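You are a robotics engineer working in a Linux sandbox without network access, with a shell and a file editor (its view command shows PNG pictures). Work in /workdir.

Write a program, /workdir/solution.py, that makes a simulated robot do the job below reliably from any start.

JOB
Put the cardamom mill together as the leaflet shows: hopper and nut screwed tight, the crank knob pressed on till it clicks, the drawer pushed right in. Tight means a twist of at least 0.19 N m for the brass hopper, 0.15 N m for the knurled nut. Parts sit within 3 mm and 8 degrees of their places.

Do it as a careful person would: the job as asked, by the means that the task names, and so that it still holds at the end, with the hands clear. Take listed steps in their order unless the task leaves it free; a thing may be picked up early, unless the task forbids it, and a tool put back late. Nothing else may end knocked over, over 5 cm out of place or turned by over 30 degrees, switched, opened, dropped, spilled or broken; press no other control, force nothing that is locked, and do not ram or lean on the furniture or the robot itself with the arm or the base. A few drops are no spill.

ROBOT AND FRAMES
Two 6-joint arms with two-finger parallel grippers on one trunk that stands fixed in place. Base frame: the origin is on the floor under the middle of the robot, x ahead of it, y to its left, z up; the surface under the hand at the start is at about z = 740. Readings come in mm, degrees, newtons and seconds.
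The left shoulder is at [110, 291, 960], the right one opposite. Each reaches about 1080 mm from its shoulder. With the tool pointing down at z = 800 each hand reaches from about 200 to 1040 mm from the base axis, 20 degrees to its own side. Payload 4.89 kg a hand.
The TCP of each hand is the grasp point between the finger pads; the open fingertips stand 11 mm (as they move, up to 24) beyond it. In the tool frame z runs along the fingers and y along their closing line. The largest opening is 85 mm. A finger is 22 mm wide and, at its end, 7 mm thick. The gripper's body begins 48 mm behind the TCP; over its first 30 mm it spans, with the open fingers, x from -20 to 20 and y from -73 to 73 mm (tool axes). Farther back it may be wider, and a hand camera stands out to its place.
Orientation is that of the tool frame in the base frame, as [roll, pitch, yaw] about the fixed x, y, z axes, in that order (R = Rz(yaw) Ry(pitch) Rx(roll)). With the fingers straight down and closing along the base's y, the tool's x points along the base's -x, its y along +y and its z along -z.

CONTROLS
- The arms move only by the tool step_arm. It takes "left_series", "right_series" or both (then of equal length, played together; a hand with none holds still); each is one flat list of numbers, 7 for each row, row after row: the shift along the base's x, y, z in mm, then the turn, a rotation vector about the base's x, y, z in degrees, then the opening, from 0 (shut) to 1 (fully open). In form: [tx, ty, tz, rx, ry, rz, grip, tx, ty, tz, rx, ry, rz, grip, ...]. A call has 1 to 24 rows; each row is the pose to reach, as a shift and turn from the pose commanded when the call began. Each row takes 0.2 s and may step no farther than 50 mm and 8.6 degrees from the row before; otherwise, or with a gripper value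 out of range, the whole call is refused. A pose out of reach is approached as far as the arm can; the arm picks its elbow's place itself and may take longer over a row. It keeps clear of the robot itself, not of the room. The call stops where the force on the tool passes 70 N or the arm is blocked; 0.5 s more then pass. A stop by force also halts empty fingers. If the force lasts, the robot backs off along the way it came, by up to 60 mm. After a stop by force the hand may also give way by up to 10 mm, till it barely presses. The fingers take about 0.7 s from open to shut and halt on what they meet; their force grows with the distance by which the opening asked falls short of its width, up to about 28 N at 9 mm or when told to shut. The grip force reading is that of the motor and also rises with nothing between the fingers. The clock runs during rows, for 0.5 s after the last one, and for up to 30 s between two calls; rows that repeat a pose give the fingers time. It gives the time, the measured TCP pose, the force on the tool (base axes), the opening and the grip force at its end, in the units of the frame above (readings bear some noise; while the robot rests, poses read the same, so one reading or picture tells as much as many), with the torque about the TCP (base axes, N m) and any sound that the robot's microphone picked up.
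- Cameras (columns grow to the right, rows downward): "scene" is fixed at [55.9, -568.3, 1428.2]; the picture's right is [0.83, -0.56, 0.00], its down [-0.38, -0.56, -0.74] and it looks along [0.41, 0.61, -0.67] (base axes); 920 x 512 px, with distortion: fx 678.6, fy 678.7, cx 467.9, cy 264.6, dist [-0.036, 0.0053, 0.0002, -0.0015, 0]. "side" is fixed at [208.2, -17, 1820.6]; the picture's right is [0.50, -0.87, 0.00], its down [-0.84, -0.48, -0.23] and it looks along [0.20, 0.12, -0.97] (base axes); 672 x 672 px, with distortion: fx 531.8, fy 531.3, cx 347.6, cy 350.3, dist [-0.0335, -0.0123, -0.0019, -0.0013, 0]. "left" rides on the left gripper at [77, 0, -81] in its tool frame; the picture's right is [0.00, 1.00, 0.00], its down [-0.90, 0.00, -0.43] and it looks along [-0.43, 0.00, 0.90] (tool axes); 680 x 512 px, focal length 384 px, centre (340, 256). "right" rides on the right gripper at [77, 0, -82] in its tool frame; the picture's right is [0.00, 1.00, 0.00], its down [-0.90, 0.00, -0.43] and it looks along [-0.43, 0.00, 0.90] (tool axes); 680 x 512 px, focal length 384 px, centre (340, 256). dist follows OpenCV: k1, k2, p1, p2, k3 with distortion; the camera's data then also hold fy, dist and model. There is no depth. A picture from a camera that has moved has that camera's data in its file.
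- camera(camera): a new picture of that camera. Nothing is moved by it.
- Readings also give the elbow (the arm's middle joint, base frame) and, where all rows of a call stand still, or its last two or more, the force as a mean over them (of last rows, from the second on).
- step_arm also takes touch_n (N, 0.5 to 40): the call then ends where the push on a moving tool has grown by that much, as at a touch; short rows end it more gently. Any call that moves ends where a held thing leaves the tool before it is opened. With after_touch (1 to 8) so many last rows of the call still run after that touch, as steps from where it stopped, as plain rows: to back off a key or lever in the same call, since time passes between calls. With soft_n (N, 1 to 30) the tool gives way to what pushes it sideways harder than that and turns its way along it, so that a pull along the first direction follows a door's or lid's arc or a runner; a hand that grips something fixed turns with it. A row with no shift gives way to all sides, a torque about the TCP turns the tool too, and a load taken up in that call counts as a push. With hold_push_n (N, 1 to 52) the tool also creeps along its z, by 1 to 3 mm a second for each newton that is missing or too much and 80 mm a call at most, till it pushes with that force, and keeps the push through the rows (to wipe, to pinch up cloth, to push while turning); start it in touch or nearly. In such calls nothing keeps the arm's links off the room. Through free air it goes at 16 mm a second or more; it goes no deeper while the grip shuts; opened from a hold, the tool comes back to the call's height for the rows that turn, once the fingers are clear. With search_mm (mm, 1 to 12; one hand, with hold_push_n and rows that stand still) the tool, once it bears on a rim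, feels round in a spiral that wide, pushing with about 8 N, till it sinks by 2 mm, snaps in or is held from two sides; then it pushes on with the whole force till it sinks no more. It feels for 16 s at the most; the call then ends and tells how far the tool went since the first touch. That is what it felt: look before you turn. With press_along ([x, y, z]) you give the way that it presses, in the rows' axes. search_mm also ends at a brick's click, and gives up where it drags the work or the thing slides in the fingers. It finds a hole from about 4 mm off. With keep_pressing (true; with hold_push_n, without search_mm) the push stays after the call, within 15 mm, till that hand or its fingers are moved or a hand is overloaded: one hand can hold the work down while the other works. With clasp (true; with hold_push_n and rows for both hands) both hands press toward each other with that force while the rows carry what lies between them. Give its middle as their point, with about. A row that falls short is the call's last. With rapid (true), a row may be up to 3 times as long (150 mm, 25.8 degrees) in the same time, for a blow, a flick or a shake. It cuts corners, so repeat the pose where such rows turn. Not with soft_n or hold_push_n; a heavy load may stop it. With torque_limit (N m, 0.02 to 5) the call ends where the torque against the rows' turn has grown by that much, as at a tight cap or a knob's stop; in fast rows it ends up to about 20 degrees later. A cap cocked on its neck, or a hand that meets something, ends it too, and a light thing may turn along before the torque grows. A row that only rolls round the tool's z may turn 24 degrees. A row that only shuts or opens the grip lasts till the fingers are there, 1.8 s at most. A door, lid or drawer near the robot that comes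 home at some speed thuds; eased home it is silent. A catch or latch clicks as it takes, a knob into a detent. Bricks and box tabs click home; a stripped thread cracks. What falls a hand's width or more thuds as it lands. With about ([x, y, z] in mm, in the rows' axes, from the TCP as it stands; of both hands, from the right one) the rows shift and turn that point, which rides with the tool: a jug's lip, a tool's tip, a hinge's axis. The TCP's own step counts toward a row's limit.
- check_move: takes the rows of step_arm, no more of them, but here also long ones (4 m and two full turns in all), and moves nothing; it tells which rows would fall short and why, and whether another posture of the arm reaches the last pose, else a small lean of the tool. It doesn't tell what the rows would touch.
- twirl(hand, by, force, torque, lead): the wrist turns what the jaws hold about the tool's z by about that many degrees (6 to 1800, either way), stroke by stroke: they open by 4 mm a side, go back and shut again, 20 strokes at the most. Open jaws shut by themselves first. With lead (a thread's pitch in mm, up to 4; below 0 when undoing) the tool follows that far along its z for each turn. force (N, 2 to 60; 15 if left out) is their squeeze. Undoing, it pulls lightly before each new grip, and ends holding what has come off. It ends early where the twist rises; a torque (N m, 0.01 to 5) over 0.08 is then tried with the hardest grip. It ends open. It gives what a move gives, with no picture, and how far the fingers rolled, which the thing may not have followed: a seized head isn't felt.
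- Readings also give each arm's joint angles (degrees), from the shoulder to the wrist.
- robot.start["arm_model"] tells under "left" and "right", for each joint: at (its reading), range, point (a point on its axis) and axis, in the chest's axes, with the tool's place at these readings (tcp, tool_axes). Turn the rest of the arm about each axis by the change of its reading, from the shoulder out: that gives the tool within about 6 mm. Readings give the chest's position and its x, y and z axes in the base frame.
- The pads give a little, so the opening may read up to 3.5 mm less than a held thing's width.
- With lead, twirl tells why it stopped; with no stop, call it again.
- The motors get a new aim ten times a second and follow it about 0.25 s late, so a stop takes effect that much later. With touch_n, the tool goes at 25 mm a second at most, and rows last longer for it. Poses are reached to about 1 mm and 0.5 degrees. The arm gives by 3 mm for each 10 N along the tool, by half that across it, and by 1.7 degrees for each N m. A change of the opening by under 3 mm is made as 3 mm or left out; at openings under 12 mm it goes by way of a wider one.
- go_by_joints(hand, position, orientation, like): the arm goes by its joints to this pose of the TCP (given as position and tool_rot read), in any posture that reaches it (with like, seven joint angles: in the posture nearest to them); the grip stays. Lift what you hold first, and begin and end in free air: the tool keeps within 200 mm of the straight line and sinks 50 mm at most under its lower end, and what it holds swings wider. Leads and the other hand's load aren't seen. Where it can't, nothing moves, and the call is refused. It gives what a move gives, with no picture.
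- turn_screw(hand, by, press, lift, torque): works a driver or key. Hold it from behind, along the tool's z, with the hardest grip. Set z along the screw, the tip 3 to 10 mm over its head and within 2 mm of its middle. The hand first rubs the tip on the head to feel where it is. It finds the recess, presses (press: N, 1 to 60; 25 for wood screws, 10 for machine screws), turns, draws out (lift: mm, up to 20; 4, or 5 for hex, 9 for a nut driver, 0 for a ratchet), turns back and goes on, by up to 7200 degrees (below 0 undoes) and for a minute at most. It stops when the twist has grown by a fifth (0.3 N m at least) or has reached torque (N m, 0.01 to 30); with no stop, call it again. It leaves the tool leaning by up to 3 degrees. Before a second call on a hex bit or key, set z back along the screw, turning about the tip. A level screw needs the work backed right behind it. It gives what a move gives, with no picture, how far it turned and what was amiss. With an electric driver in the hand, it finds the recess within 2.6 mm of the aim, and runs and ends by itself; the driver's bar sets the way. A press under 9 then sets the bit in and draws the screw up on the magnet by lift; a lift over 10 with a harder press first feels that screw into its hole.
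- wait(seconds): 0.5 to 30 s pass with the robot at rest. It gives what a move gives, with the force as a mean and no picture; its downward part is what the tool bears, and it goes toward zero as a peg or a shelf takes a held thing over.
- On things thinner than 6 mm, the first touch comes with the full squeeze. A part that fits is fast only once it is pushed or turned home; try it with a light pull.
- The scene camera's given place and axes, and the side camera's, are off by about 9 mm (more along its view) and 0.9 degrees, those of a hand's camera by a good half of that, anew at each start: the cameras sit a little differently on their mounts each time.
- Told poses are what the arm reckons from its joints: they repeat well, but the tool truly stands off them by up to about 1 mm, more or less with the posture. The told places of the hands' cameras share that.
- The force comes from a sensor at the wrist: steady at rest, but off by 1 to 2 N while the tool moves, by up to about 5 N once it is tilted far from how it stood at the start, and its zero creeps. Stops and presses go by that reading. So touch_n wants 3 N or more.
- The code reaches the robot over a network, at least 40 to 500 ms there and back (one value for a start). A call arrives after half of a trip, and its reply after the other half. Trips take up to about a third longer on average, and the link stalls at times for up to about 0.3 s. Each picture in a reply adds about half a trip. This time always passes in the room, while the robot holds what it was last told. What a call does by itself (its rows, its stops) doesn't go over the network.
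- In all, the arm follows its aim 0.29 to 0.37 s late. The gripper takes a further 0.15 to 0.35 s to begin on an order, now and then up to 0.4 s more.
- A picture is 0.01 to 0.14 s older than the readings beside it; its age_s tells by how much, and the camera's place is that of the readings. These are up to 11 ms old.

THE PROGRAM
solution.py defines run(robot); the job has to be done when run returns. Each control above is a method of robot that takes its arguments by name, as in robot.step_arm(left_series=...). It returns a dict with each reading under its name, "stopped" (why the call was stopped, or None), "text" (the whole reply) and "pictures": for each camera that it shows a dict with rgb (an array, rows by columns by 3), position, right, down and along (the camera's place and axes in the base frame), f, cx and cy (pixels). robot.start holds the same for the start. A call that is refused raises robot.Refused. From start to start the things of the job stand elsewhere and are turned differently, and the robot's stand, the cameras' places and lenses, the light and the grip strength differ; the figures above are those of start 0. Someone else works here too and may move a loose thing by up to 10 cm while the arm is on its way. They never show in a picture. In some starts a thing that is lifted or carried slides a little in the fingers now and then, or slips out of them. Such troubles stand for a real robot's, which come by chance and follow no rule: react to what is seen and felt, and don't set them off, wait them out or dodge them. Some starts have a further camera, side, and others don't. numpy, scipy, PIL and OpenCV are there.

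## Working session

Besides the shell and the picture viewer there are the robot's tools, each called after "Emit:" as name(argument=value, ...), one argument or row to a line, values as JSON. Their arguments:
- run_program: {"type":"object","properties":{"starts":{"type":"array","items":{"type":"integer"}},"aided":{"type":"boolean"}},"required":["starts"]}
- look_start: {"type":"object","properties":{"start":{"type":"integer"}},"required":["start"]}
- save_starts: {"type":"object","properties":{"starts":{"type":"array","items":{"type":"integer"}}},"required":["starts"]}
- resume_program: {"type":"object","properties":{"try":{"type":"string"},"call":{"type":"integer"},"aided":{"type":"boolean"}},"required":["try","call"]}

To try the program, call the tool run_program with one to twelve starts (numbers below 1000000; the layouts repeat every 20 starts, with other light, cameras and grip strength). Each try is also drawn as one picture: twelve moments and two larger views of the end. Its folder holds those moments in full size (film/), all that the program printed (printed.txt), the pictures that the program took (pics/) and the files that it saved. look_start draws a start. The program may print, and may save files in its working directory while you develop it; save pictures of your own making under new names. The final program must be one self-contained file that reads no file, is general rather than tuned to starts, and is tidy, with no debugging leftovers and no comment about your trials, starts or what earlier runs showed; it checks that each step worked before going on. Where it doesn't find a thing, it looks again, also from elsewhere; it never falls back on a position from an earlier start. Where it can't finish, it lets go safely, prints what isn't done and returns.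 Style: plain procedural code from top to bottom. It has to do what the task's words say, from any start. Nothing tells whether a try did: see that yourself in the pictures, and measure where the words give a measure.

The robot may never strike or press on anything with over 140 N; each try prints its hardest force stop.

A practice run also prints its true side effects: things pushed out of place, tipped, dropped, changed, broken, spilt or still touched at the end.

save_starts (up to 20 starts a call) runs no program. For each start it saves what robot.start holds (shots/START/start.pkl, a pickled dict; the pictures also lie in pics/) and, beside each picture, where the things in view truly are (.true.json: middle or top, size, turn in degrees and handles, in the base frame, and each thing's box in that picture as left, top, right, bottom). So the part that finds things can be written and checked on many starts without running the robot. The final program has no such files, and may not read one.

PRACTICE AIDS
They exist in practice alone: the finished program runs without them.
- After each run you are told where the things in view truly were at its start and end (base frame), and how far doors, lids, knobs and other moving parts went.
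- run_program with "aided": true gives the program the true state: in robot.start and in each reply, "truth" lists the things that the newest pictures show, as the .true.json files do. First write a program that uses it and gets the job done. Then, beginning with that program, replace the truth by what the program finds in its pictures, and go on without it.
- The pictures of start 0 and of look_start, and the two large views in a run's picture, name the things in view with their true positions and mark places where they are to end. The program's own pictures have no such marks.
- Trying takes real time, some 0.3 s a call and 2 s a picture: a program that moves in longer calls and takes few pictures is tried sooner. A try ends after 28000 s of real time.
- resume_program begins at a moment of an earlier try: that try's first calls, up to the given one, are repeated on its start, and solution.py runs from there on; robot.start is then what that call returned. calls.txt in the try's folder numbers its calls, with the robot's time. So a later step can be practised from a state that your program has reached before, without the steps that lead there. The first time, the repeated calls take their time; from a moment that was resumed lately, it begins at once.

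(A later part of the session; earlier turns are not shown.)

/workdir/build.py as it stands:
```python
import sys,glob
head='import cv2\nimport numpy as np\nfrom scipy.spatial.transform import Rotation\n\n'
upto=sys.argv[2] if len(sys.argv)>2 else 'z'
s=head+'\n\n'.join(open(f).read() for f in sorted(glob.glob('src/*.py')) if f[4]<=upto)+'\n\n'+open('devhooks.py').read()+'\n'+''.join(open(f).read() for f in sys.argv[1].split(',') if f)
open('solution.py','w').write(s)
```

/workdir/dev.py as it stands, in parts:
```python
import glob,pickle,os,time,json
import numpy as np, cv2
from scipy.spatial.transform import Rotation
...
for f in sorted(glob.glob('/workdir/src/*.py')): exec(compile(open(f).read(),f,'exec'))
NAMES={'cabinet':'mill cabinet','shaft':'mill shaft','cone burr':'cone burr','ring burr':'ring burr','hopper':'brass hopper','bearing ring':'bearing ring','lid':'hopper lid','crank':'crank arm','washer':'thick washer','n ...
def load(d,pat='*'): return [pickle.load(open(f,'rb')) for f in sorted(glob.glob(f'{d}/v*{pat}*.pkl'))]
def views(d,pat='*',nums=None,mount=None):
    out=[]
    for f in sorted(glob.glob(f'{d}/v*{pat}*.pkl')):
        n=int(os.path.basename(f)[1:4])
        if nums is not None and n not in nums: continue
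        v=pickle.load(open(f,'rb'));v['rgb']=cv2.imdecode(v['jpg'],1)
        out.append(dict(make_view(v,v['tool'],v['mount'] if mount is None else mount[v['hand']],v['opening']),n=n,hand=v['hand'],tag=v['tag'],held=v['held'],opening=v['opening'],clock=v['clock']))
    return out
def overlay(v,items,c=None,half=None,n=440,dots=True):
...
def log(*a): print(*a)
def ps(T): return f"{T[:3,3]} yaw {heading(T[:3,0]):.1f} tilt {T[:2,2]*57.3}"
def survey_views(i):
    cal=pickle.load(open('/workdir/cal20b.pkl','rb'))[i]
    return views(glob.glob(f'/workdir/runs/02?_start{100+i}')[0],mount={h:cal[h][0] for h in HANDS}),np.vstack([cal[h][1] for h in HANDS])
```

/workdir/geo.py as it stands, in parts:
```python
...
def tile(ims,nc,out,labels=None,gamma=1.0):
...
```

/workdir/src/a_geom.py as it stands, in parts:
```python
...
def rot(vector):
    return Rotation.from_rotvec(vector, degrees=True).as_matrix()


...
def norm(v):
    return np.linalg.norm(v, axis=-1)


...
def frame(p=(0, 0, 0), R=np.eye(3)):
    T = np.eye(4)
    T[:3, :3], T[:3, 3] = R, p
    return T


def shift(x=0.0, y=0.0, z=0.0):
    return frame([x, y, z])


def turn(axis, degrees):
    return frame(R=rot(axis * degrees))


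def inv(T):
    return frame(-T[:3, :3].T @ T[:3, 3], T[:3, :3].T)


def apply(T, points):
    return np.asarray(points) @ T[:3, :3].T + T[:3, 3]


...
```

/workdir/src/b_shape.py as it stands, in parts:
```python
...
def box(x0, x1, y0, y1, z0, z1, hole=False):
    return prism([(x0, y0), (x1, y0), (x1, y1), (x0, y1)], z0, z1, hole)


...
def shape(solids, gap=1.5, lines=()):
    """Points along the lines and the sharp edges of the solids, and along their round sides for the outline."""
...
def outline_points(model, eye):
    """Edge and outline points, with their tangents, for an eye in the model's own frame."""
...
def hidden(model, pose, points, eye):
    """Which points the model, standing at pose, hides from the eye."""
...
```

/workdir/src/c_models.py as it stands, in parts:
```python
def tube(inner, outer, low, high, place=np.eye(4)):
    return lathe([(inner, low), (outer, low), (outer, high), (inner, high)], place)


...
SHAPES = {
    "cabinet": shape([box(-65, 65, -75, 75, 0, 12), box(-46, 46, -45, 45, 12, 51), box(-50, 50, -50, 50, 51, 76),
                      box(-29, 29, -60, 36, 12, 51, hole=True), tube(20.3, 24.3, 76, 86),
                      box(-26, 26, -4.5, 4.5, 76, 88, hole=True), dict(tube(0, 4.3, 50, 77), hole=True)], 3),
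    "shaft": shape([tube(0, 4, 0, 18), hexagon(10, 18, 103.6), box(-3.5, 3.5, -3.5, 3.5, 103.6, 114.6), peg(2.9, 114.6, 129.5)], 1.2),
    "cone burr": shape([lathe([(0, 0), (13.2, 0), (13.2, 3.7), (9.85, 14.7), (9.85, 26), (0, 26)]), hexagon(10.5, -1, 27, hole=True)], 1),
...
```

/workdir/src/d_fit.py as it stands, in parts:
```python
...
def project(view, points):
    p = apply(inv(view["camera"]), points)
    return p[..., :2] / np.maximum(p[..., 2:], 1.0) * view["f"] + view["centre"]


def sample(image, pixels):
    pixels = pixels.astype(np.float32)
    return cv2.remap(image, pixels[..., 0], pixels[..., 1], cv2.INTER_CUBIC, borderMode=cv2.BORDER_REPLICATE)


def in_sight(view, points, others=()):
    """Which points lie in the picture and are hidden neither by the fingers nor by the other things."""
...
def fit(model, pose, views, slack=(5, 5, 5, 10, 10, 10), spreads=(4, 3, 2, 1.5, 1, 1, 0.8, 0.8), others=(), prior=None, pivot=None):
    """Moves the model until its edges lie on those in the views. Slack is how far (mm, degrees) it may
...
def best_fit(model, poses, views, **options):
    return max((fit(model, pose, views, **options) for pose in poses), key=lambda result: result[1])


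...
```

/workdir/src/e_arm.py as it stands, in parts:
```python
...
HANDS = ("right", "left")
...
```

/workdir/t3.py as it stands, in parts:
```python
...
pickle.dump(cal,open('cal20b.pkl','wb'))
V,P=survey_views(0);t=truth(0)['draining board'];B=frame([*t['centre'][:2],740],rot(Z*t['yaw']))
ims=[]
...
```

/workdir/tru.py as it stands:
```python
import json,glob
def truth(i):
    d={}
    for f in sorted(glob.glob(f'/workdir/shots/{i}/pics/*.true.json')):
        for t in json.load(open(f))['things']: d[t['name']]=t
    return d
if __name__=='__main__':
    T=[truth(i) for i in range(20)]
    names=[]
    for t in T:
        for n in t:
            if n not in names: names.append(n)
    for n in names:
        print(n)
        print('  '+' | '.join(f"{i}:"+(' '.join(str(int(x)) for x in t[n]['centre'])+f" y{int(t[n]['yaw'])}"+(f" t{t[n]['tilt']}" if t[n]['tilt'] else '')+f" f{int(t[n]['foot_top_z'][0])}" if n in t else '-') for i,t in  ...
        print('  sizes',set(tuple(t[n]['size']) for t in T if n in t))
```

View /workdir/v/a.png

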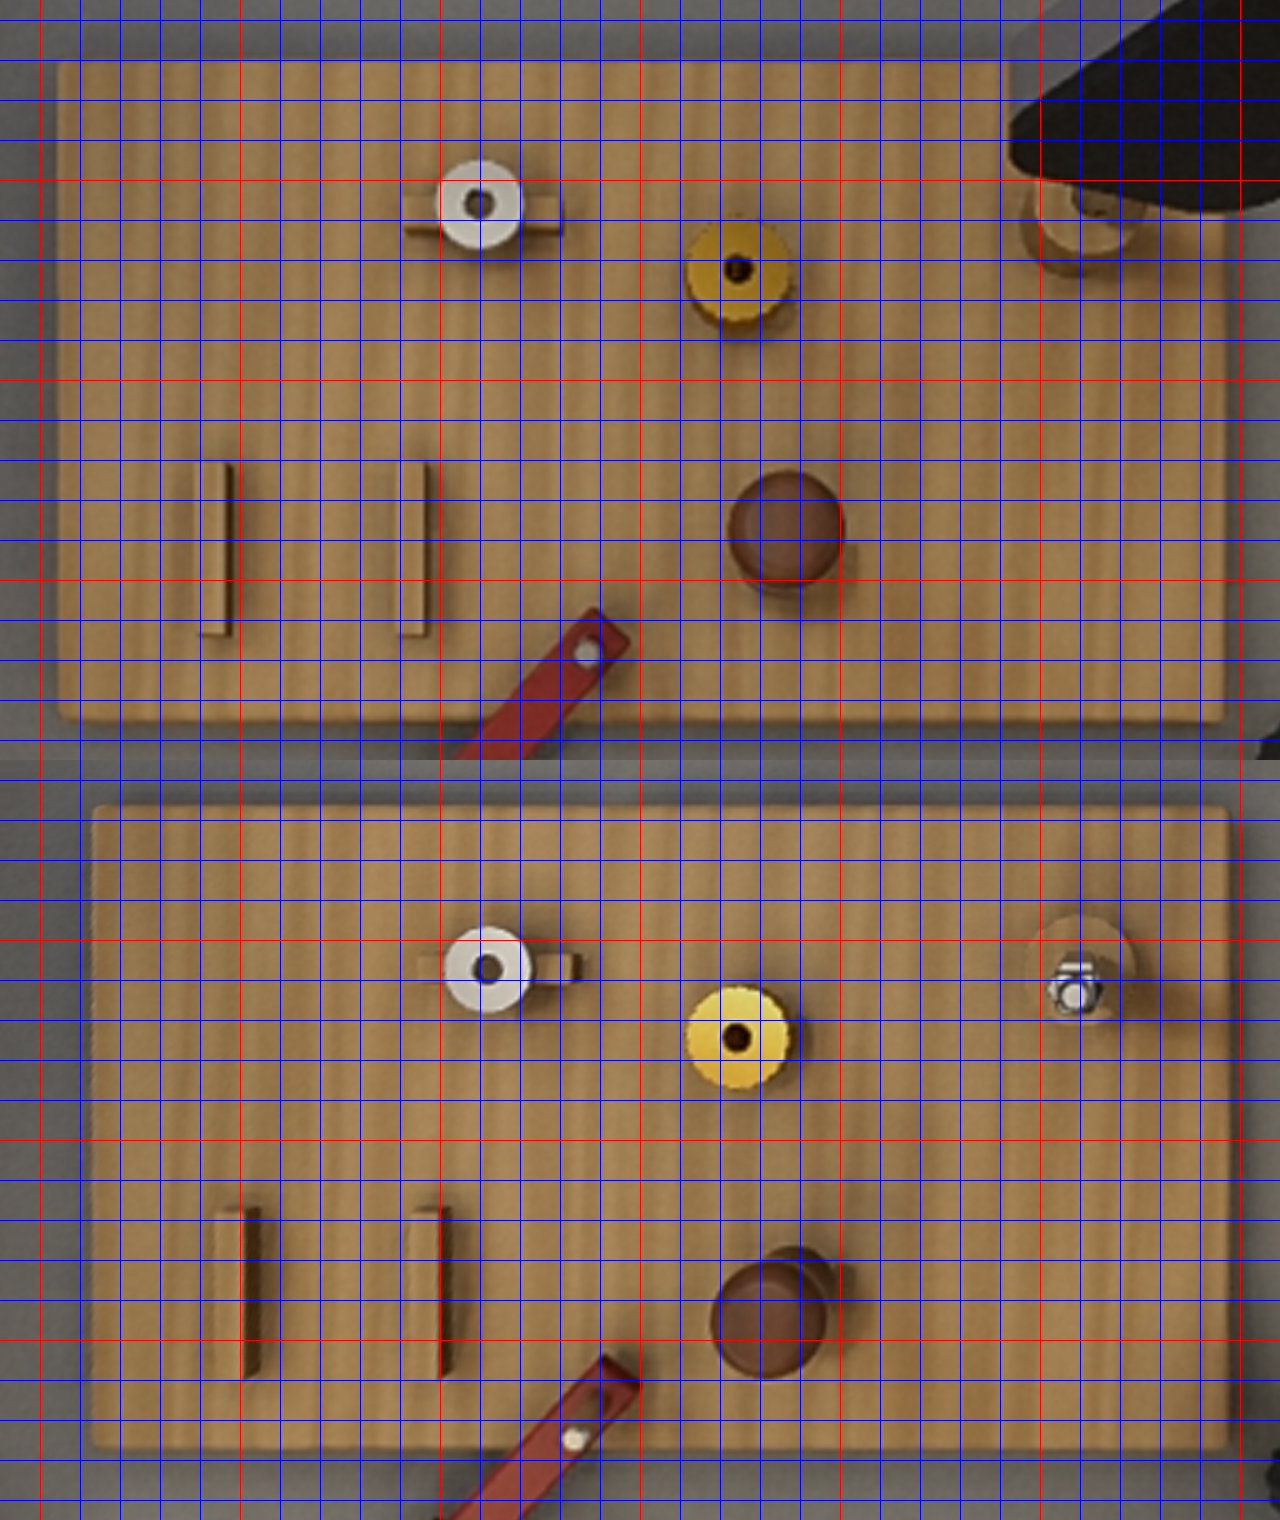

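```bash
cd /workdir && python3 - <<'EOF'
s=open('src/c_models.py').read()
s=s.rstrip()[:-1]+'''    "draining board": shape([box(-85, 85, -150, 150, 0, 10), box(-46.5, -38.5, -60, -20, 10, 18), box(20.5, 64.5, -111.5, -103.5, 10, 18),
                             box(20.5, 64.5, -61.5, -53.5, 10, 18), tube(6.5, 13.5, 10, 27, shift(-42.5, 110))], 4),
    "bamboo board": shape([box(-95, 95, -150, 150, 0, 10)], 4),
}
'''
open('src/c_models.py','w').write(s)
EOF
cat > src/g_find.py <<'EOF'
# ---------------------------------------------------------------- finding things

TABLE = 740.0
CELL = 2.0
CORNER, SIZE = np.array([100.0, -800.0]), (800, 520)
FURNITURE = ("draining board", "bamboo board", "cabinet")
TIPPED = [Y * 0, Y * 11, Y * 21]
RESTS = {
    "draining board": [Y * 0], "bamboo board": [Y * 0], "cabinet": [Y * 0],
    "shaft": [Y * 90],
    "cone burr": [Y * 0, Y * 26, Y * 99, Y * 180],
    "ring burr": [*TIPPED, Y * 90],
    "hopper": [*TIPPED, Y * 90, Y * 180],
    "bearing ring": [*TIPPED, Y * 180, Y * 164],
    "lid": TIPPED,
    "crank": [Y * 0, Y * 10, Y * -10, X * 90, X * -90, Y * 170],
    "washer": [Y * 0, Y * 24],
    "nut": [Y * 0, Y * 24, Y * 90, Y * 180],
    "knob": [Y * 0, Y * 20, Y * 68, Y * 83, Y * 100, Y * 114, Y * 180],
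    "drawer": [Y * 0, Y * 11, Y * -11, X * 9, X * -9, Y * 90, Y * -90, X * -90, Y * 180],
}
SPIN = {"shaft": 180, "cone burr": 60, "ring burr": 180, "bearing ring": 180}
ROUND = ("cone burr", "ring burr", "hopper", "bearing ring", "lid", "washer", "nut", "knob")
COLOURS = {}
places = {}


def cells(points):
    """Column and row of the points in a map of the table."""
    return np.clip(np.round((points[..., :2] - CORNER) / CELL), 0, np.array(SIZE[::-1]) - 1).astype(np.int32)


def height_map(names, poses=places):
    heights = np.full(SIZE, TABLE, np.float32)
    hulls = [apply(poses[name], hull) for name in names if name in poses for hull in SHAPES[name]["hulls"]]
    for hull in sorted(hulls, key=lambda hull: hull[:, 2].max()):
        cv2.fillConvexPoly(heights, cv2.convexHull(cells(hull)), float(hull[:, 2].max()))
    return heights


def above(heights, points):
    """How far the points lie above the map."""
    index = cells(points)
    return points[..., 2] - heights[index[..., 1], index[..., 0]]


def edge_layers(views):
    """A function that gives, for a height, how clearly all views show an edge of each of 8 directions at each cell."""
    level, fields = TABLE + 25, []
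    grid = np.dstack([*np.meshgrid(*(CORNER[k] + np.arange(SIZE[1 - k] * 2) * CELL / 2 for k in (0, 1))), np.full((SIZE[0] * 2, SIZE[1] * 2), level)])
    for view in views:
        eye, pixels = view["camera"][:3, 3], project(view, grid).astype(np.float32)
        free = cv2.erode((view["fingers"] > 0).astype(np.uint8), np.ones((9, 9)), borderValue=0)
        seen = cv2.remap(free, pixels, None, cv2.INTER_NEAREST) * np.clip(1.2 - norm(grid[..., :2] - eye[:2]) / (eye[2] - level), 0, 0.6)
        flat = np.sqrt(cv2.remap(view["image"], pixels, None, cv2.INTER_LINEAR) + 6)
        gx, gy = cv2.Sobel(flat, -1, 1, 0) / 8, cv2.Sobel(flat, -1, 0, 1) / 8
        tensor = cv2.GaussianBlur(np.dstack([(gx * gx - gy * gy).sum(2), 2 * (gx * gy).sum(2), (gx * gx + gy * gy).sum(2)]), (0, 0), 0.9)
        field = np.dstack([tensor[..., :2] / (tensor[..., 2:] + 0.04) * seen[..., None], seen]).astype(np.float32)
        fields.append((eye, field[::2, ::2].copy()))
    angles = np.arange(8) * np.pi / 4

    @functools.cache
    def layer(height):
        total = 0
        for eye, field in fields:
            scale = (eye[2] - height) / (eye[2] - level)
            warp = np.c_[np.eye(2) * scale, (eye[:2] - CORNER) / CELL * (1 - scale)]
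            total = total + cv2.warpAffine(field, warp, SIZE[::-1])
        mean = total[..., :2] / (total[..., 2:] + 0.3) * 100
        return np.ascontiguousarray((mean @ [np.cos(angles), np.sin(angles)]).transpose(2, 0, 1), np.int8)
    return layer


def candidates(name, rest, layer, feet, count):
    """The poses at which the edges of a thing, resting so and seen from above, match best."""
    model, R = SHAPES[name], rot(rest)
    base = frame(R=R) @ frame(-model["middle"])
    base[2, 3] -= apply(base, model["corners"])[:, 2].min()
    points, tangents = outline_points(model, apply(inv(base), Z * 5000))
    points, tangents = apply(base, points), tangents @ R.T
    top = ~hidden(model, base, points, Z * 5000) & (abs(tangents[:, 2]) < 0.8)
    chosen = np.random.default_rng(0).permutation(np.flatnonzero(top))[:70]
    points, normals = points[chosen], np.arctan2(tangents[chosen, 1], tangents[chosen, 0]) + np.pi / 2
    swept = min(model["reach"], 100) * (abs(np.sin(np.radians(norm(rest)))) if name in ROUND else 1)
    rim = int(norm(points[:, :2]).max() / CELL) + 1 if name not in FURNITURE else 90
    rows, columns = SIZE[0] - 2 * rim, SIZE[1] - 2 * rim
    best, which, poses = np.full((rows, columns), -9999, np.int16), np.zeros((rows, columns), np.int16), []
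    for yaw in np.linspace(0, 360, int(swept * 1.7) + 1, endpoint=False):
        offsets = np.round(points @ rot(Z * yaw)[:2].T / CELL).astype(int) + rim
        directions = np.round((normals + np.radians(yaw)) * 8 / np.pi).astype(int) % 8
        for foot in feet:
            total = np.zeros((rows, columns), np.int16)
            for (i, j), direction, height in zip(offsets, directions, np.round((points[:, 2] + foot) / 3) * 3):
                total += layer(height)[direction, j:j + rows, i:i + columns]
            which[total > best] = len(poses)
            np.maximum(best, total, out=best)
            poses.append(shift(0, 0, foot) @ turn(Z, yaw) @ base)
    found = []
    for _ in range(count):
        j, i = np.unravel_index(best.argmax(), best.shape)
        found.append(shift(*(CORNER + CELL * np.array([i + rim, j + rim]))) @ poses[which[j, i]])
        best[max(0, j - 4):j + 5, max(0, i - 4):i + 5] = -9999
    return found
EOF
sed -i 's/^import numpy as np, cv2/import numpy as np, cv2, functools/' dev.py
sed -i "s/head='import cv2/head='import functools\\\\n\\\\nimport cv2/" build.py
cat > t5.py <<'EOF'
from dev import *
import sys
NAMES.update({n:n for n in FURNITURE[:2]})
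T0=truth(0)
for i in map(int,sys.argv[1:]):
    V,P=survey_views(i);t=time.time();layer=edge_layers(V);print(i,'layers',time.time()-t)
    T=truth(i)
    for n in RESTS:
        t=time.time();out=[]
        for r in RESTS[n]:
            C=candidates(n,r,layer,(740,) if n in FURNITURE else (740,745,750,758),6)
            d=[norm(apply(c,SHAPES[n]['middle'])-T[NAMES[n]]['centre']) if NAMES[n] in T else 999 for c in C]
            out.append(f'{np.argmin(d)}:{min(d):.0f}')
        print('  ',n,T.get(NAMES[n],{}).get('tilt'),out,'%.1fs'%(time.time()-t))
EOF
python3 t5.py 10
```

```text
10 layers 2.9583165645599365
   draining board 0 ['0:2'] 0.4s
   bamboo board 0 ['0:1'] 0.3s
   cabinet 0 ['0:1'] 0.4s
   shaft 0 ['0:171'] 1.1s
   cone burr 28 ['1:126', '2:2', '1:128', '5:116'] 1.0s
   ring burr 0 ['0:2', '0:5', '0:8', '2:318'] 1.1s
   hopper 0 ['0:0', '0:3', '1:7', '4:3', '0:5'] 1.8s
   bearing ring 0 ['0:1', '0:1', '0:2', '0:1', '0:3'] 0.9s
   lid 0 ['1:1', '1:5', '1:10'] 0.5s
   crank 0 ['0:1', '0:7', '0:7', '3:231', '2:310', '4:557'] 4.8s
   washer 0 ['0:1', '1:4'] 0.2s
   nut 0 ['0:2', '0:3', '3:320', '0:9'] 0.6s
   knob 83 ['2:159', '2:157', '0:4', '0:1', '1:3', '1:5', '3:100'] 2.3s
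   drawer 0 ['0:3', '0:1', '1:4', '4:7', '1:2', '0:24', '0:11', '1:49', '0:3'] 9.2s
```

```bash
cd /workdir && cat >> src/g_find.py <<'EOF'


def seeing(views, pose, model, most=6):
    """The views that show the thing best."""
    points = apply(pose, model["inside"][:20])
    worth = [in_sight(view, points).mean() / norm(view["camera"][:3, 3] - points[0]) for view in views]
    return [views[k] for k in np.argsort(worth)[::-1][:most] if worth[k] > 0]


def colour(name, pose, views):
    """The thing's redness, blueness and brightness, as logarithms of its ratio to the table's grey."""
    points, shades = apply(pose, SHAPES[name]["inside"]), []
    for view in views:
        shown = points[in_sight(view, points)]
        if len(shown) > 20:
            r, g, b = np.log(np.maximum(sample(view["image"], project(view, shown)[None])[0], 0) + 4).T - np.log(view["grey"] + 4)[:, None]
            shades.append(np.median([r - g, b - g, g], axis=1))
    return np.median(shades, axis=0) if shades else np.full(3, 9.0)


def refine(name, pose, views, slack=(4, 4, 3, 10, 10, 10), others=()):
    """Fits the thing near pose; one that is nearly round is tried at all its turns."""
    model = SHAPES[name]
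    pose, score = fit(model, pose, views, slack, others=others)
    if name in SPIN:
        turns = [pose @ turn(Z, angle) for angle in range(0, SPIN[name], 15)]
        pose = best_fit(model, turns, views[:3], slack=slack, spreads=(2, 1.5, 1), others=others)[0]
        pose, score = fit(model, pose, views, slack, (1.5, 1, 0.8, 0.8), others)
    return pose, score
EOF
python3 - <<'EOF'
s=open('/workdir/dev.py').read()
s=s.replace("    return views(glob.glob(f'/workdir/runs/02?_start{100+i}')[0],mount={h:cal[h][0] for h in HANDS}),","""    V=views(glob.glob(f'/workdir/runs/02?_start{100+i}')[0],mount={h:cal[h][0] for h in HANDS})
    for h in HANDS:
        g=np.median(np.vstack([v['image'][:300:4,::4].reshape(-1,3) for v in V if v['hand']==h]),0)
        for v in V:
            if v['hand']==h: v['grey']=g
    return V,""")
s+="NAMES.update({n:n for n in FURNITURE[:2]})\n"
open('/workdir/dev.py','w').write(s)
EOF
cat > t5.py <<'EOF'
from dev import *
import sys
for i in map(int,sys.argv[1:]):
    V,P=survey_views(i);layer=edge_layers(V);res={}
    for n in RESTS:
        res[n]=[]
        for r in RESTS[n]:
            for k,c in enumerate(candidates(n,r,layer,(740,) if n in FURNITURE else (740,745,750,758),6)):
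                W=seeing(V,c,SHAPES[n]);p,s=fit(SHAPES[n],c,W,(4,4,3,10,10,10)) if W else (c,0)
                res[n].append((r,k,c,p,s,colour(n,p,W),len(W)))
    pickle.dump(res,open(f'/tmp/cand{i}.pkl','wb'))
EOF
export OMP_NUM_THREADS=1 OPENBLAS_NUM_THREADS=1; time (python3 t5.py 0 1 2 3 4 5 6 7 8 9 & python3 t5.py 10 11 12 13 14 15 16 17 18 19; wait)
```

```text
real	8m43.946s
user	16m44.849s
sys	0m5.107s
```

```bash
cd /workdir && cat > t6.py <<'EOF'
from dev import *
R=[pickle.load(open(f'/tmp/cand{i}.pkl','rb')) for i in range(20)]
for n in RESTS:
    if n=='shaft': continue
    good=[];bad=[];cols=[];ks=[]
    for i in range(20):
        T=truth(i).get(NAMES[n])
        if not T: continue
        d=np.array([norm(apply(p,SHAPES[n]['middle'])-T['centre']) for r,k,c,p,s,col,w in R[i][n]]);s=np.array([x[4] for x in R[i][n]])
        if (d<3.5).any():
            j=np.argmax(s*(d<3.5));good.append(s[j]);cols.append(R[i][n][j][5]);ks.append(min(x[1] for x,dd,ss in zip(R[i][n],d,s) if dd<3.5 and ss>s[j]-.03))
        else: good.append(0);ks.append(9)
        bad.append((s*(d>3.5)).max())
    cols=np.array(cols)
    print(n,'\n  good',(np.array(good)*100).astype(int),'\n  bad ',(np.array(bad)*100).astype(int),'rank',ks,'\n  col',cols.mean(0),cols.std(0),cols.min(0),cols.max(0))
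EOF
python3 t6.py
```

```text
draining board 
  good [56 53 49 57 53 54 49 53 53 57 49 56 57 48 53 48 58  0 53 55] 
  bad  [44 45 39 48 42 44 39 43 38 47 41 45 43 40 45 38 49 57 43 45] rank [0, 0, 0, 0, 0, 0, 0, 0, 0, 0, 0, 0, 0, 0, 0, 0, 0, 9, 0, 0] 
  col [ 0.17 -0.28  0.15] [0.02 0.03 0.05] [ 0.13 -0.34  0.1 ] [ 0.21 -0.21  0.29]
bamboo board 
  good [55 65 61 53 58 53 57 58 63 60 54 58 53 58 56 49 61  0 59] 
  bad  [51 54 49 57 55 47 50 49 54 45 44 45 50 47 51 55 54 53 53] rank [0, 0, 0, 0, 0, 0, 0, 0, 0, 0, 0, 0, 0, 0, 0, 0, 0, 9, 0] 
  col [ 0.16 -0.27  0.06] [0.01 0.03 0.07] [ 0.13 -0.31 -0.06] [ 0.19 -0.19  0.21]
cabinet 
  good [57 71 58 62 67 59 53 57 63 61 66 65 63 58 67 61 67 60 62 59] 
  bad  [32 41 37 34 36 29 34 29 42 32 39 35 33 35 40 34 37 37 40 35] rank [0, 0, 0, 0, 0, 0, 0, 0, 0, 0, 0, 0, 0, 0, 0, 0, 0, 0, 0, 0] 
  col [ 0.35 -0.19 -0.54] [0.02 0.04 0.09] [ 0.32 -0.27 -0.74] [ 0.4  -0.14 -0.37]
cone burr 
  good [60 67 61 54 63 67 56 65 56 67 49 60 50 52 61 48 59 61 61 58] 
  bad  [47 50 47 49 45 51 50 45 45 51 45 45 47 45 51 45 49 42 48 50] rank [0, 0, 0, 0, 0, 1, 2, 0, 2, 1, 2, 0, 0, 1, 0, 1, 2, 0, 5, 1] 
  col [ 0.02  0.02 -0.85] [0.08 0.12 0.12] [-0.07 -0.34 -1.03] [ 0.22  0.17 -0.61]
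ring burr 
  good [62 61 70 53 67 70 38 68 70 67 61 68 61 70 77 55 66 61 51 69] 
  bad  [32 35 33 39 30 34 40 41 40 39 32 33 36 33 37 40 36 41 28 36] rank [2, 0, 0, 0, 0, 0, 1, 0, 0, 0, 0, 0, 0, 0, 0, 0, 0, 0, 0, 0] 
  col [0.03 0.01 0.  ] [0.02 0.03 0.12] [-0.01 -0.05 -0.19] [0.07 0.1  0.23]
hopper 
  good [56 68 65 63 64 61 56 64 68 62 67 67 69 64 67 71 56 69 57 69] 
  bad  [37 40 33 48 35 35 35 40 41 34 39 36 40 32 40 49 39 44 42 53] rank [0, 0, 0, 0, 0, 0, 0, 0, 0, 0, 0, 0, 0, 0, 0, 0, 0, 0, 0, 0] 
  col [ 0.36 -1.1  -0.66] [0.05 0.13 0.11] [ 0.24 -1.32 -0.93] [ 0.42 -0.86 -0.46]
bearing ring 
  good [66 78 70 66 76 71 64 71 73 70 71 72 74 63 70 71 69 70 56 74] 
  bad  [41 41 31 41 41 38 37 44 45 40 47 46 42 43 46 42 41 46 36 43] rank [0, 0, 0, 0, 0, 0, 0, 0, 0, 0, 0, 0, 0, 0, 0, 0, 0, 0, 0, 0] 
  col [-0.01  0.06 -0.77] [0.01 0.04 0.15] [-0.06  0.02 -1.19] [ 0.01  0.17 -0.51]
lid 
  good [64 71 71 66 74 66 59 76 73 71 76 76 69 71 82 68 65 73 57 76] 
  bad  [63 74 63 52 71 66 61 66 66 64 68 68 60 58 64 66 68 70 59 72] rank [1, 1, 1, 1, 1, 1, 1, 1, 0, 1, 1, 1, 1, 1, 0, 1, 1, 1, 1, 1] 
  col [ 0.22 -0.27 -0.09] [0.02 0.04 0.08] [ 0.19 -0.33 -0.28] [ 0.26 -0.17  0.01]
crank 
  good [63 70 61 61 57 68 61 66 59 68 54 65 64 60 62  0 63 60 60 63] 
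  bad  [41 62 44 41 54 48 48 46 44 64 41 52 39 43 45 52 49 63 41 50] rank [0, 0, 0, 0, 0, 0, 0, 0, 0, 0, 0, 0, 0, 0, 0, 9, 0, 0, 0, 0] 
  col [ 0.89  0.02 -0.78] [0.09 0.04 0.11] [ 0.7  -0.06 -0.99] [ 1.03  0.11 -0.55]
washer 
  good [58 55 65 62 67 74 67 64 68 71 52 68 60 58 64 59 68 62 72 64] 
  bad  [42 44 35 41 42 43 37 40 37 41 38 41 37 40 40 37 43 67 40 38] rank [0, 0, 0, 0, 0, 0, 0, 0, 0, 0, 0, 0, 0, 0, 0, 0, 0, 0, 0, 0] 
  col [-0.01  0.06  0.26] [0.02 0.04 0.13] [-0.04  0.01  0.01] [0.02 0.15 0.49]
nut 
  good [67 68 64 65 66 73 67 66 69 73 58 69 67 62 69 59 66 62 70 64] 
  bad  [46 45 48 44 42 48 44 45 48 49 40 49 47 40 47 41 44 41 38 43] rank [0, 0, 0, 0, 0, 0, 0, 0, 0, 0, 0, 0, 0, 0, 0, 0, 0, 0, 0, 0] 
  col [ 0.25 -0.99 -0.21] [0.02 0.05 0.19] [ 0.2  -1.1  -0.55] [ 0.29 -0.9   0.13]
knob 
  good [71 78 70 69 69 77 69 75 71 77 65 78 65 66 72 62 72 76 72 68] 
  bad  [53 57 56 48 48 53 46 50 53 50 59 51 52 45 49 46 52 50 45 49] rank [1, 1, 1, 0, 0, 0, 0, 0, 0, 0, 0, 1, 0, 0, 0, 1, 0, 0, 1, 0] 
  col [ 0.42 -0.29 -0.64] [0.03 0.05 0.1 ] [ 0.37 -0.42 -0.8 ] [ 0.51 -0.17 -0.45]
drawer 
  good [56 71 63 61 68 63 57 59 64 62 63 59 63 64 65 70 59 67 60 66] 
  bad  [53 68 61 58 61 56 57 51 58 57 51 50 58 54 58 63 58 61 54 63] rank [0, 0, 2, 0, 0, 1, 0, 0, 0, 0, 1, 1, 1, 0, 0, 3, 0, 0, 1, 0] 
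  col [ 0.29 -0.35 -0.6 ] [0.03 0.07 0.1 ] [ 0.22 -0.49 -0.8 ] [ 0.37 -0.19 -0.36]
```

```bash
cd /workdir && cat > t7.py <<'EOF'
from dev import *
ims=[];lab=[]
for i,n in ((15,'crank'),(1,'crank'),(17,'washer'),(18,'bamboo board'),(1,'drawer'),(0,'drawer'),(6,'ring burr'),(10,'cone burr')):
    R=pickle.load(open(f'/tmp/cand{i}.pkl','rb'))[n];T=truth(i)[NAMES[n]];R.sort(key=lambda x:-x[4])
    print(i,n,T['centre'],T['yaw'],T['tilt'])
    for r,k,c,p,s,col,w in R[:4]: print('    ',r,k,apply(p,SHAPES[n]['middle']),ps(p),'%.2f'%s,col,w)
    V,_=survey_views(i);W=seeing(V,R[0][3],SHAPES[n]);ims.append(overlay(W[0],[(SHAPES[n],R[0][3])],np.array(T['centre']),n=360));lab.append(f'{i} {n}')
tile(ims,4,'v/a.png',lab)
EOF
python3 t7.py
```

```text
15 crank [349.0, -177.0, 770.0] 102.0 0
     [ 0. 10.  0.] 0 [ 347.15 -176.34  765.45] [ 354.55 -209.82  754.72] yaw 102.9 tilt [0.8  1.94] 0.52 [ 0.86 -0.01 -0.62] 5
     [ -0. -10.  -0.] 2 [ 347.48 -176.67  766.  ] [ 353.95 -209.71  753.46] yaw 101.6 tilt [ 1.86 -0.99] 0.52 [ 0.86 -0.02 -0.61] 4
     [0. 0. 0.] 0 [ 347.52 -176.49  766.26] [ 354.14 -209.57  753.91] yaw 101.8 tilt [ 1.56 -0.71] 0.52 [ 0.86 -0.02 -0.61] 4
     [90.  0.  0.] 1 [730.7  214.62 749.42] [715.95 182.15 745.09] yaw 82.8 tilt [51.18 -5.86] 0.44 [-0.02  0.09  0.3 ] 6
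1 crank [304.0, -279.0, 759.0] -126.0 10
     [ 0. 10.  0.] 0 [ 304.68 -277.96  760.17] [ 324.31 -248.67  753.25] yaw -125.3 tilt [-0.93 -9.  ] 0.71 [ 0.87 -0.03 -0.74] 3
     [0. 0. 0.] 0 [ 304.67 -277.96  760.15] [ 324.29 -248.67  753.22] yaw -125.3 tilt [-0.93 -8.98] 0.71 [ 0.88 -0.03 -0.74] 3
     [  0. 170.   0.] 0 [ 304.78 -276.06  748.89] [ 324.53 -250.75  765.  ] yaw -124.9 tilt [-2.38 11.02] 0.63 [ 0.89 -0.03 -0.74] 3
     [-90.  -0.  -0.] 2 [624.32  94.87 750.91] [620.14 130.42 747.81] yaw -101.2 tilt [ 52.42 -11.  ] 0.51 [0.02 0.07 0.16] 6
17 washer [355.0, -242.0, 760.0] -91.0 0
     [ 0. 24.  0.] 0 [ 355.36 -242.13  756.18] [ 355.33 -242.22  754.18] yaw 64.5 tilt [0.79 2.62] 0.67 [-0.01  0.06  0.47] 4
     [0. 0. 0.] 0 [ 355.65 -242.08  757.99] [ 355.77 -241.79  756.02] yaw -0.2 tilt [-3.35 -8.19] 0.63 [-0.01  0.06  0.48] 4
     [ 0. 24.  0.] 4 [425.31 138.24 755.31] [424.58 138.08 753.45] yaw 2.7 tilt [20.94  4.41] 0.42 [ 0.09 -0.07 -1.14] 6
     [0. 0. 0.] 1 [ 404.69 -271.87  761.62] [ 404.43 -271.92  759.64] yaw 0.9 tilt [7.45 1.36] 0.39 [ 0.24 -0.96  0.14] 5
18 bamboo board [405.0, 185.0, 745.0] -90.0 0
     [0. 0. 0.] 5 [ 403.74 -285.99  742.12] [ 403.77 -286.    737.12] yaw 90.0 tilt [-0.29  0.11] 0.54 [ 0.16 -0.25  0.16] 6
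     [0. 0. 0.] 0 [404.06 184.83 741.05] [404.11 184.89 736.05] yaw 90.3 tilt [-0.54 -0.61] 0.54 [ 0.18 -0.3   0.14] 6
     [0. 0. 0.] 3 [382.59 184.75 740.69] [382.66 184.79 735.69] yaw 90.4 tilt [-0.84 -0.51] 0.44 [ 0.17 -0.3   0.14] 6
     [0. 0. 0.] 2 [396.35 184.8  740.94] [396.41 184.85 735.94] yaw 90.4 tilt [-0.76 -0.55] 0.44 [ 0.17 -0.3   0.14] 6
1 drawer [276.0, 206.0, 767.0] 72.0 0
     [9. 0. 0.] 0 [276.1  207.13 766.15] [267.56 210.07 748.67] yaw 71.7 tilt [-0.   -0.37] 0.71 [ 0.27 -0.32 -0.55] 3
     [ 0. 11.  0.] 4 [276.18 207.14 766.26] [267.64 210.06 748.77] yaw 71.7 tilt [-0.02 -0.34] 0.70 [ 0.27 -0.32 -0.55] 4
     [0. 0. 0.] 0 [259.02 212.76 766.15] [267.55 210.06 748.62] yaw -108.3 tilt [ 0.04 -0.4 ] 0.69 [ 0.29 -0.34 -0.61] 3
     [  0. 180.   0.] 0 [259.06 212.73 766.01] [267.54 209.8  783.52] yaw 71.7 tilt [0.2  0.34] 0.68 [ 0.31 -0.35 -0.66] 4
0 drawer [268.0, 311.0, 767.0] 116.0 0
     [  0. 180.   0.] 1 [267.08 311.77 767.25] [259.   307.43 784.66] yaw -64.0 tilt [-0.03  1.32] 0.56 [ 0.3  -0.39 -0.64] 3
     [9. 0. 0.] 1 [266.98 311.69 767.21] [258.86 308.06 749.66] yaw 116.1 tilt [ 0.13 -1.09] 0.55 [ 0.27 -0.34 -0.6 ] 3
     [-9. -0. -0.] 0 [267.08 311.75 767.19] [259.02 308.18 749.59] yaw 116.0 tilt [-0.1  -1.23] 0.55 [ 0.27 -0.34 -0.6 ] 3
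     [ -0. -11.  -0.] 0 [267.08 311.84 767.06] [259.1  308.33 749.42] yaw 115.9 tilt [-0.37 -1.36] 0.54 [ 0.27 -0.35 -0.6 ] 3
6 ring burr [700.0, 323.0, 751.0] 135.0 0
     [ 0. 11.  0.] 0 [701.73 324.69 753.85] [703.17 326.15 743.04] yaw -96.5 tilt [-7.53 -7.6 ] 0.40 [-0.02  0.03  0.05] 5
     [ 0. 21.  0.] 0 [701.88 324.8  754.38] [703.54 326.53 743.64] yaw -126.7 tilt [-8.65 -8.97] 0.39 [-0.02  0.04  0.24] 5
     [ 0. 11.  0.] 1 [701.06 320.76 751.14] [701.54 319.09 740.28] yaw 108.1 tilt [-2.49  8.72] 0.39 [-0.01  0.02 -0.09] 5
     [ 0. 21.  0.] 1 [703.59 318.91 752.89] [706.15 315.95 742.61] yaw 133.8 tilt [-13.36  15.38] 0.33 [-0.02  0.03 -0.05] 5
10 cone burr [350.0, -272.0, 758.0] -28.0 28
     [ 0. 26.  0.] 2 [ 350.79 -272.28  759.6 ] [ 350.99 -266.16  748.14] yaw -97.2 tilt [ -0.91 -26.95] 0.50 [ 0.05 -0.01 -0.78] 3
     [  0. 180.   0.] 1 [ 429.07 -172.57  751.74] [ 427.08 -173.14  764.58] yaw -175.5 tilt [8.79 2.48] 0.45 [ 0.26 -0.96 -0.04] 6
     [  0. 180.   0.] 0 [590.51 362.57 750.23] [589.98 361.04 763.13] yaw 170.0 tilt [2.35 6.71] 0.38 [ 0.03  0.04 -0.6 ] 6
     [ 0. 26.  0.] 1 [ 427.68 -170.21  766.45] [ 426.57 -175.66  754.7 ] yaw 83.0 tilt [ 4.89 23.99] 0.36 [ 0.26 -0.97 -0.02] 6
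```

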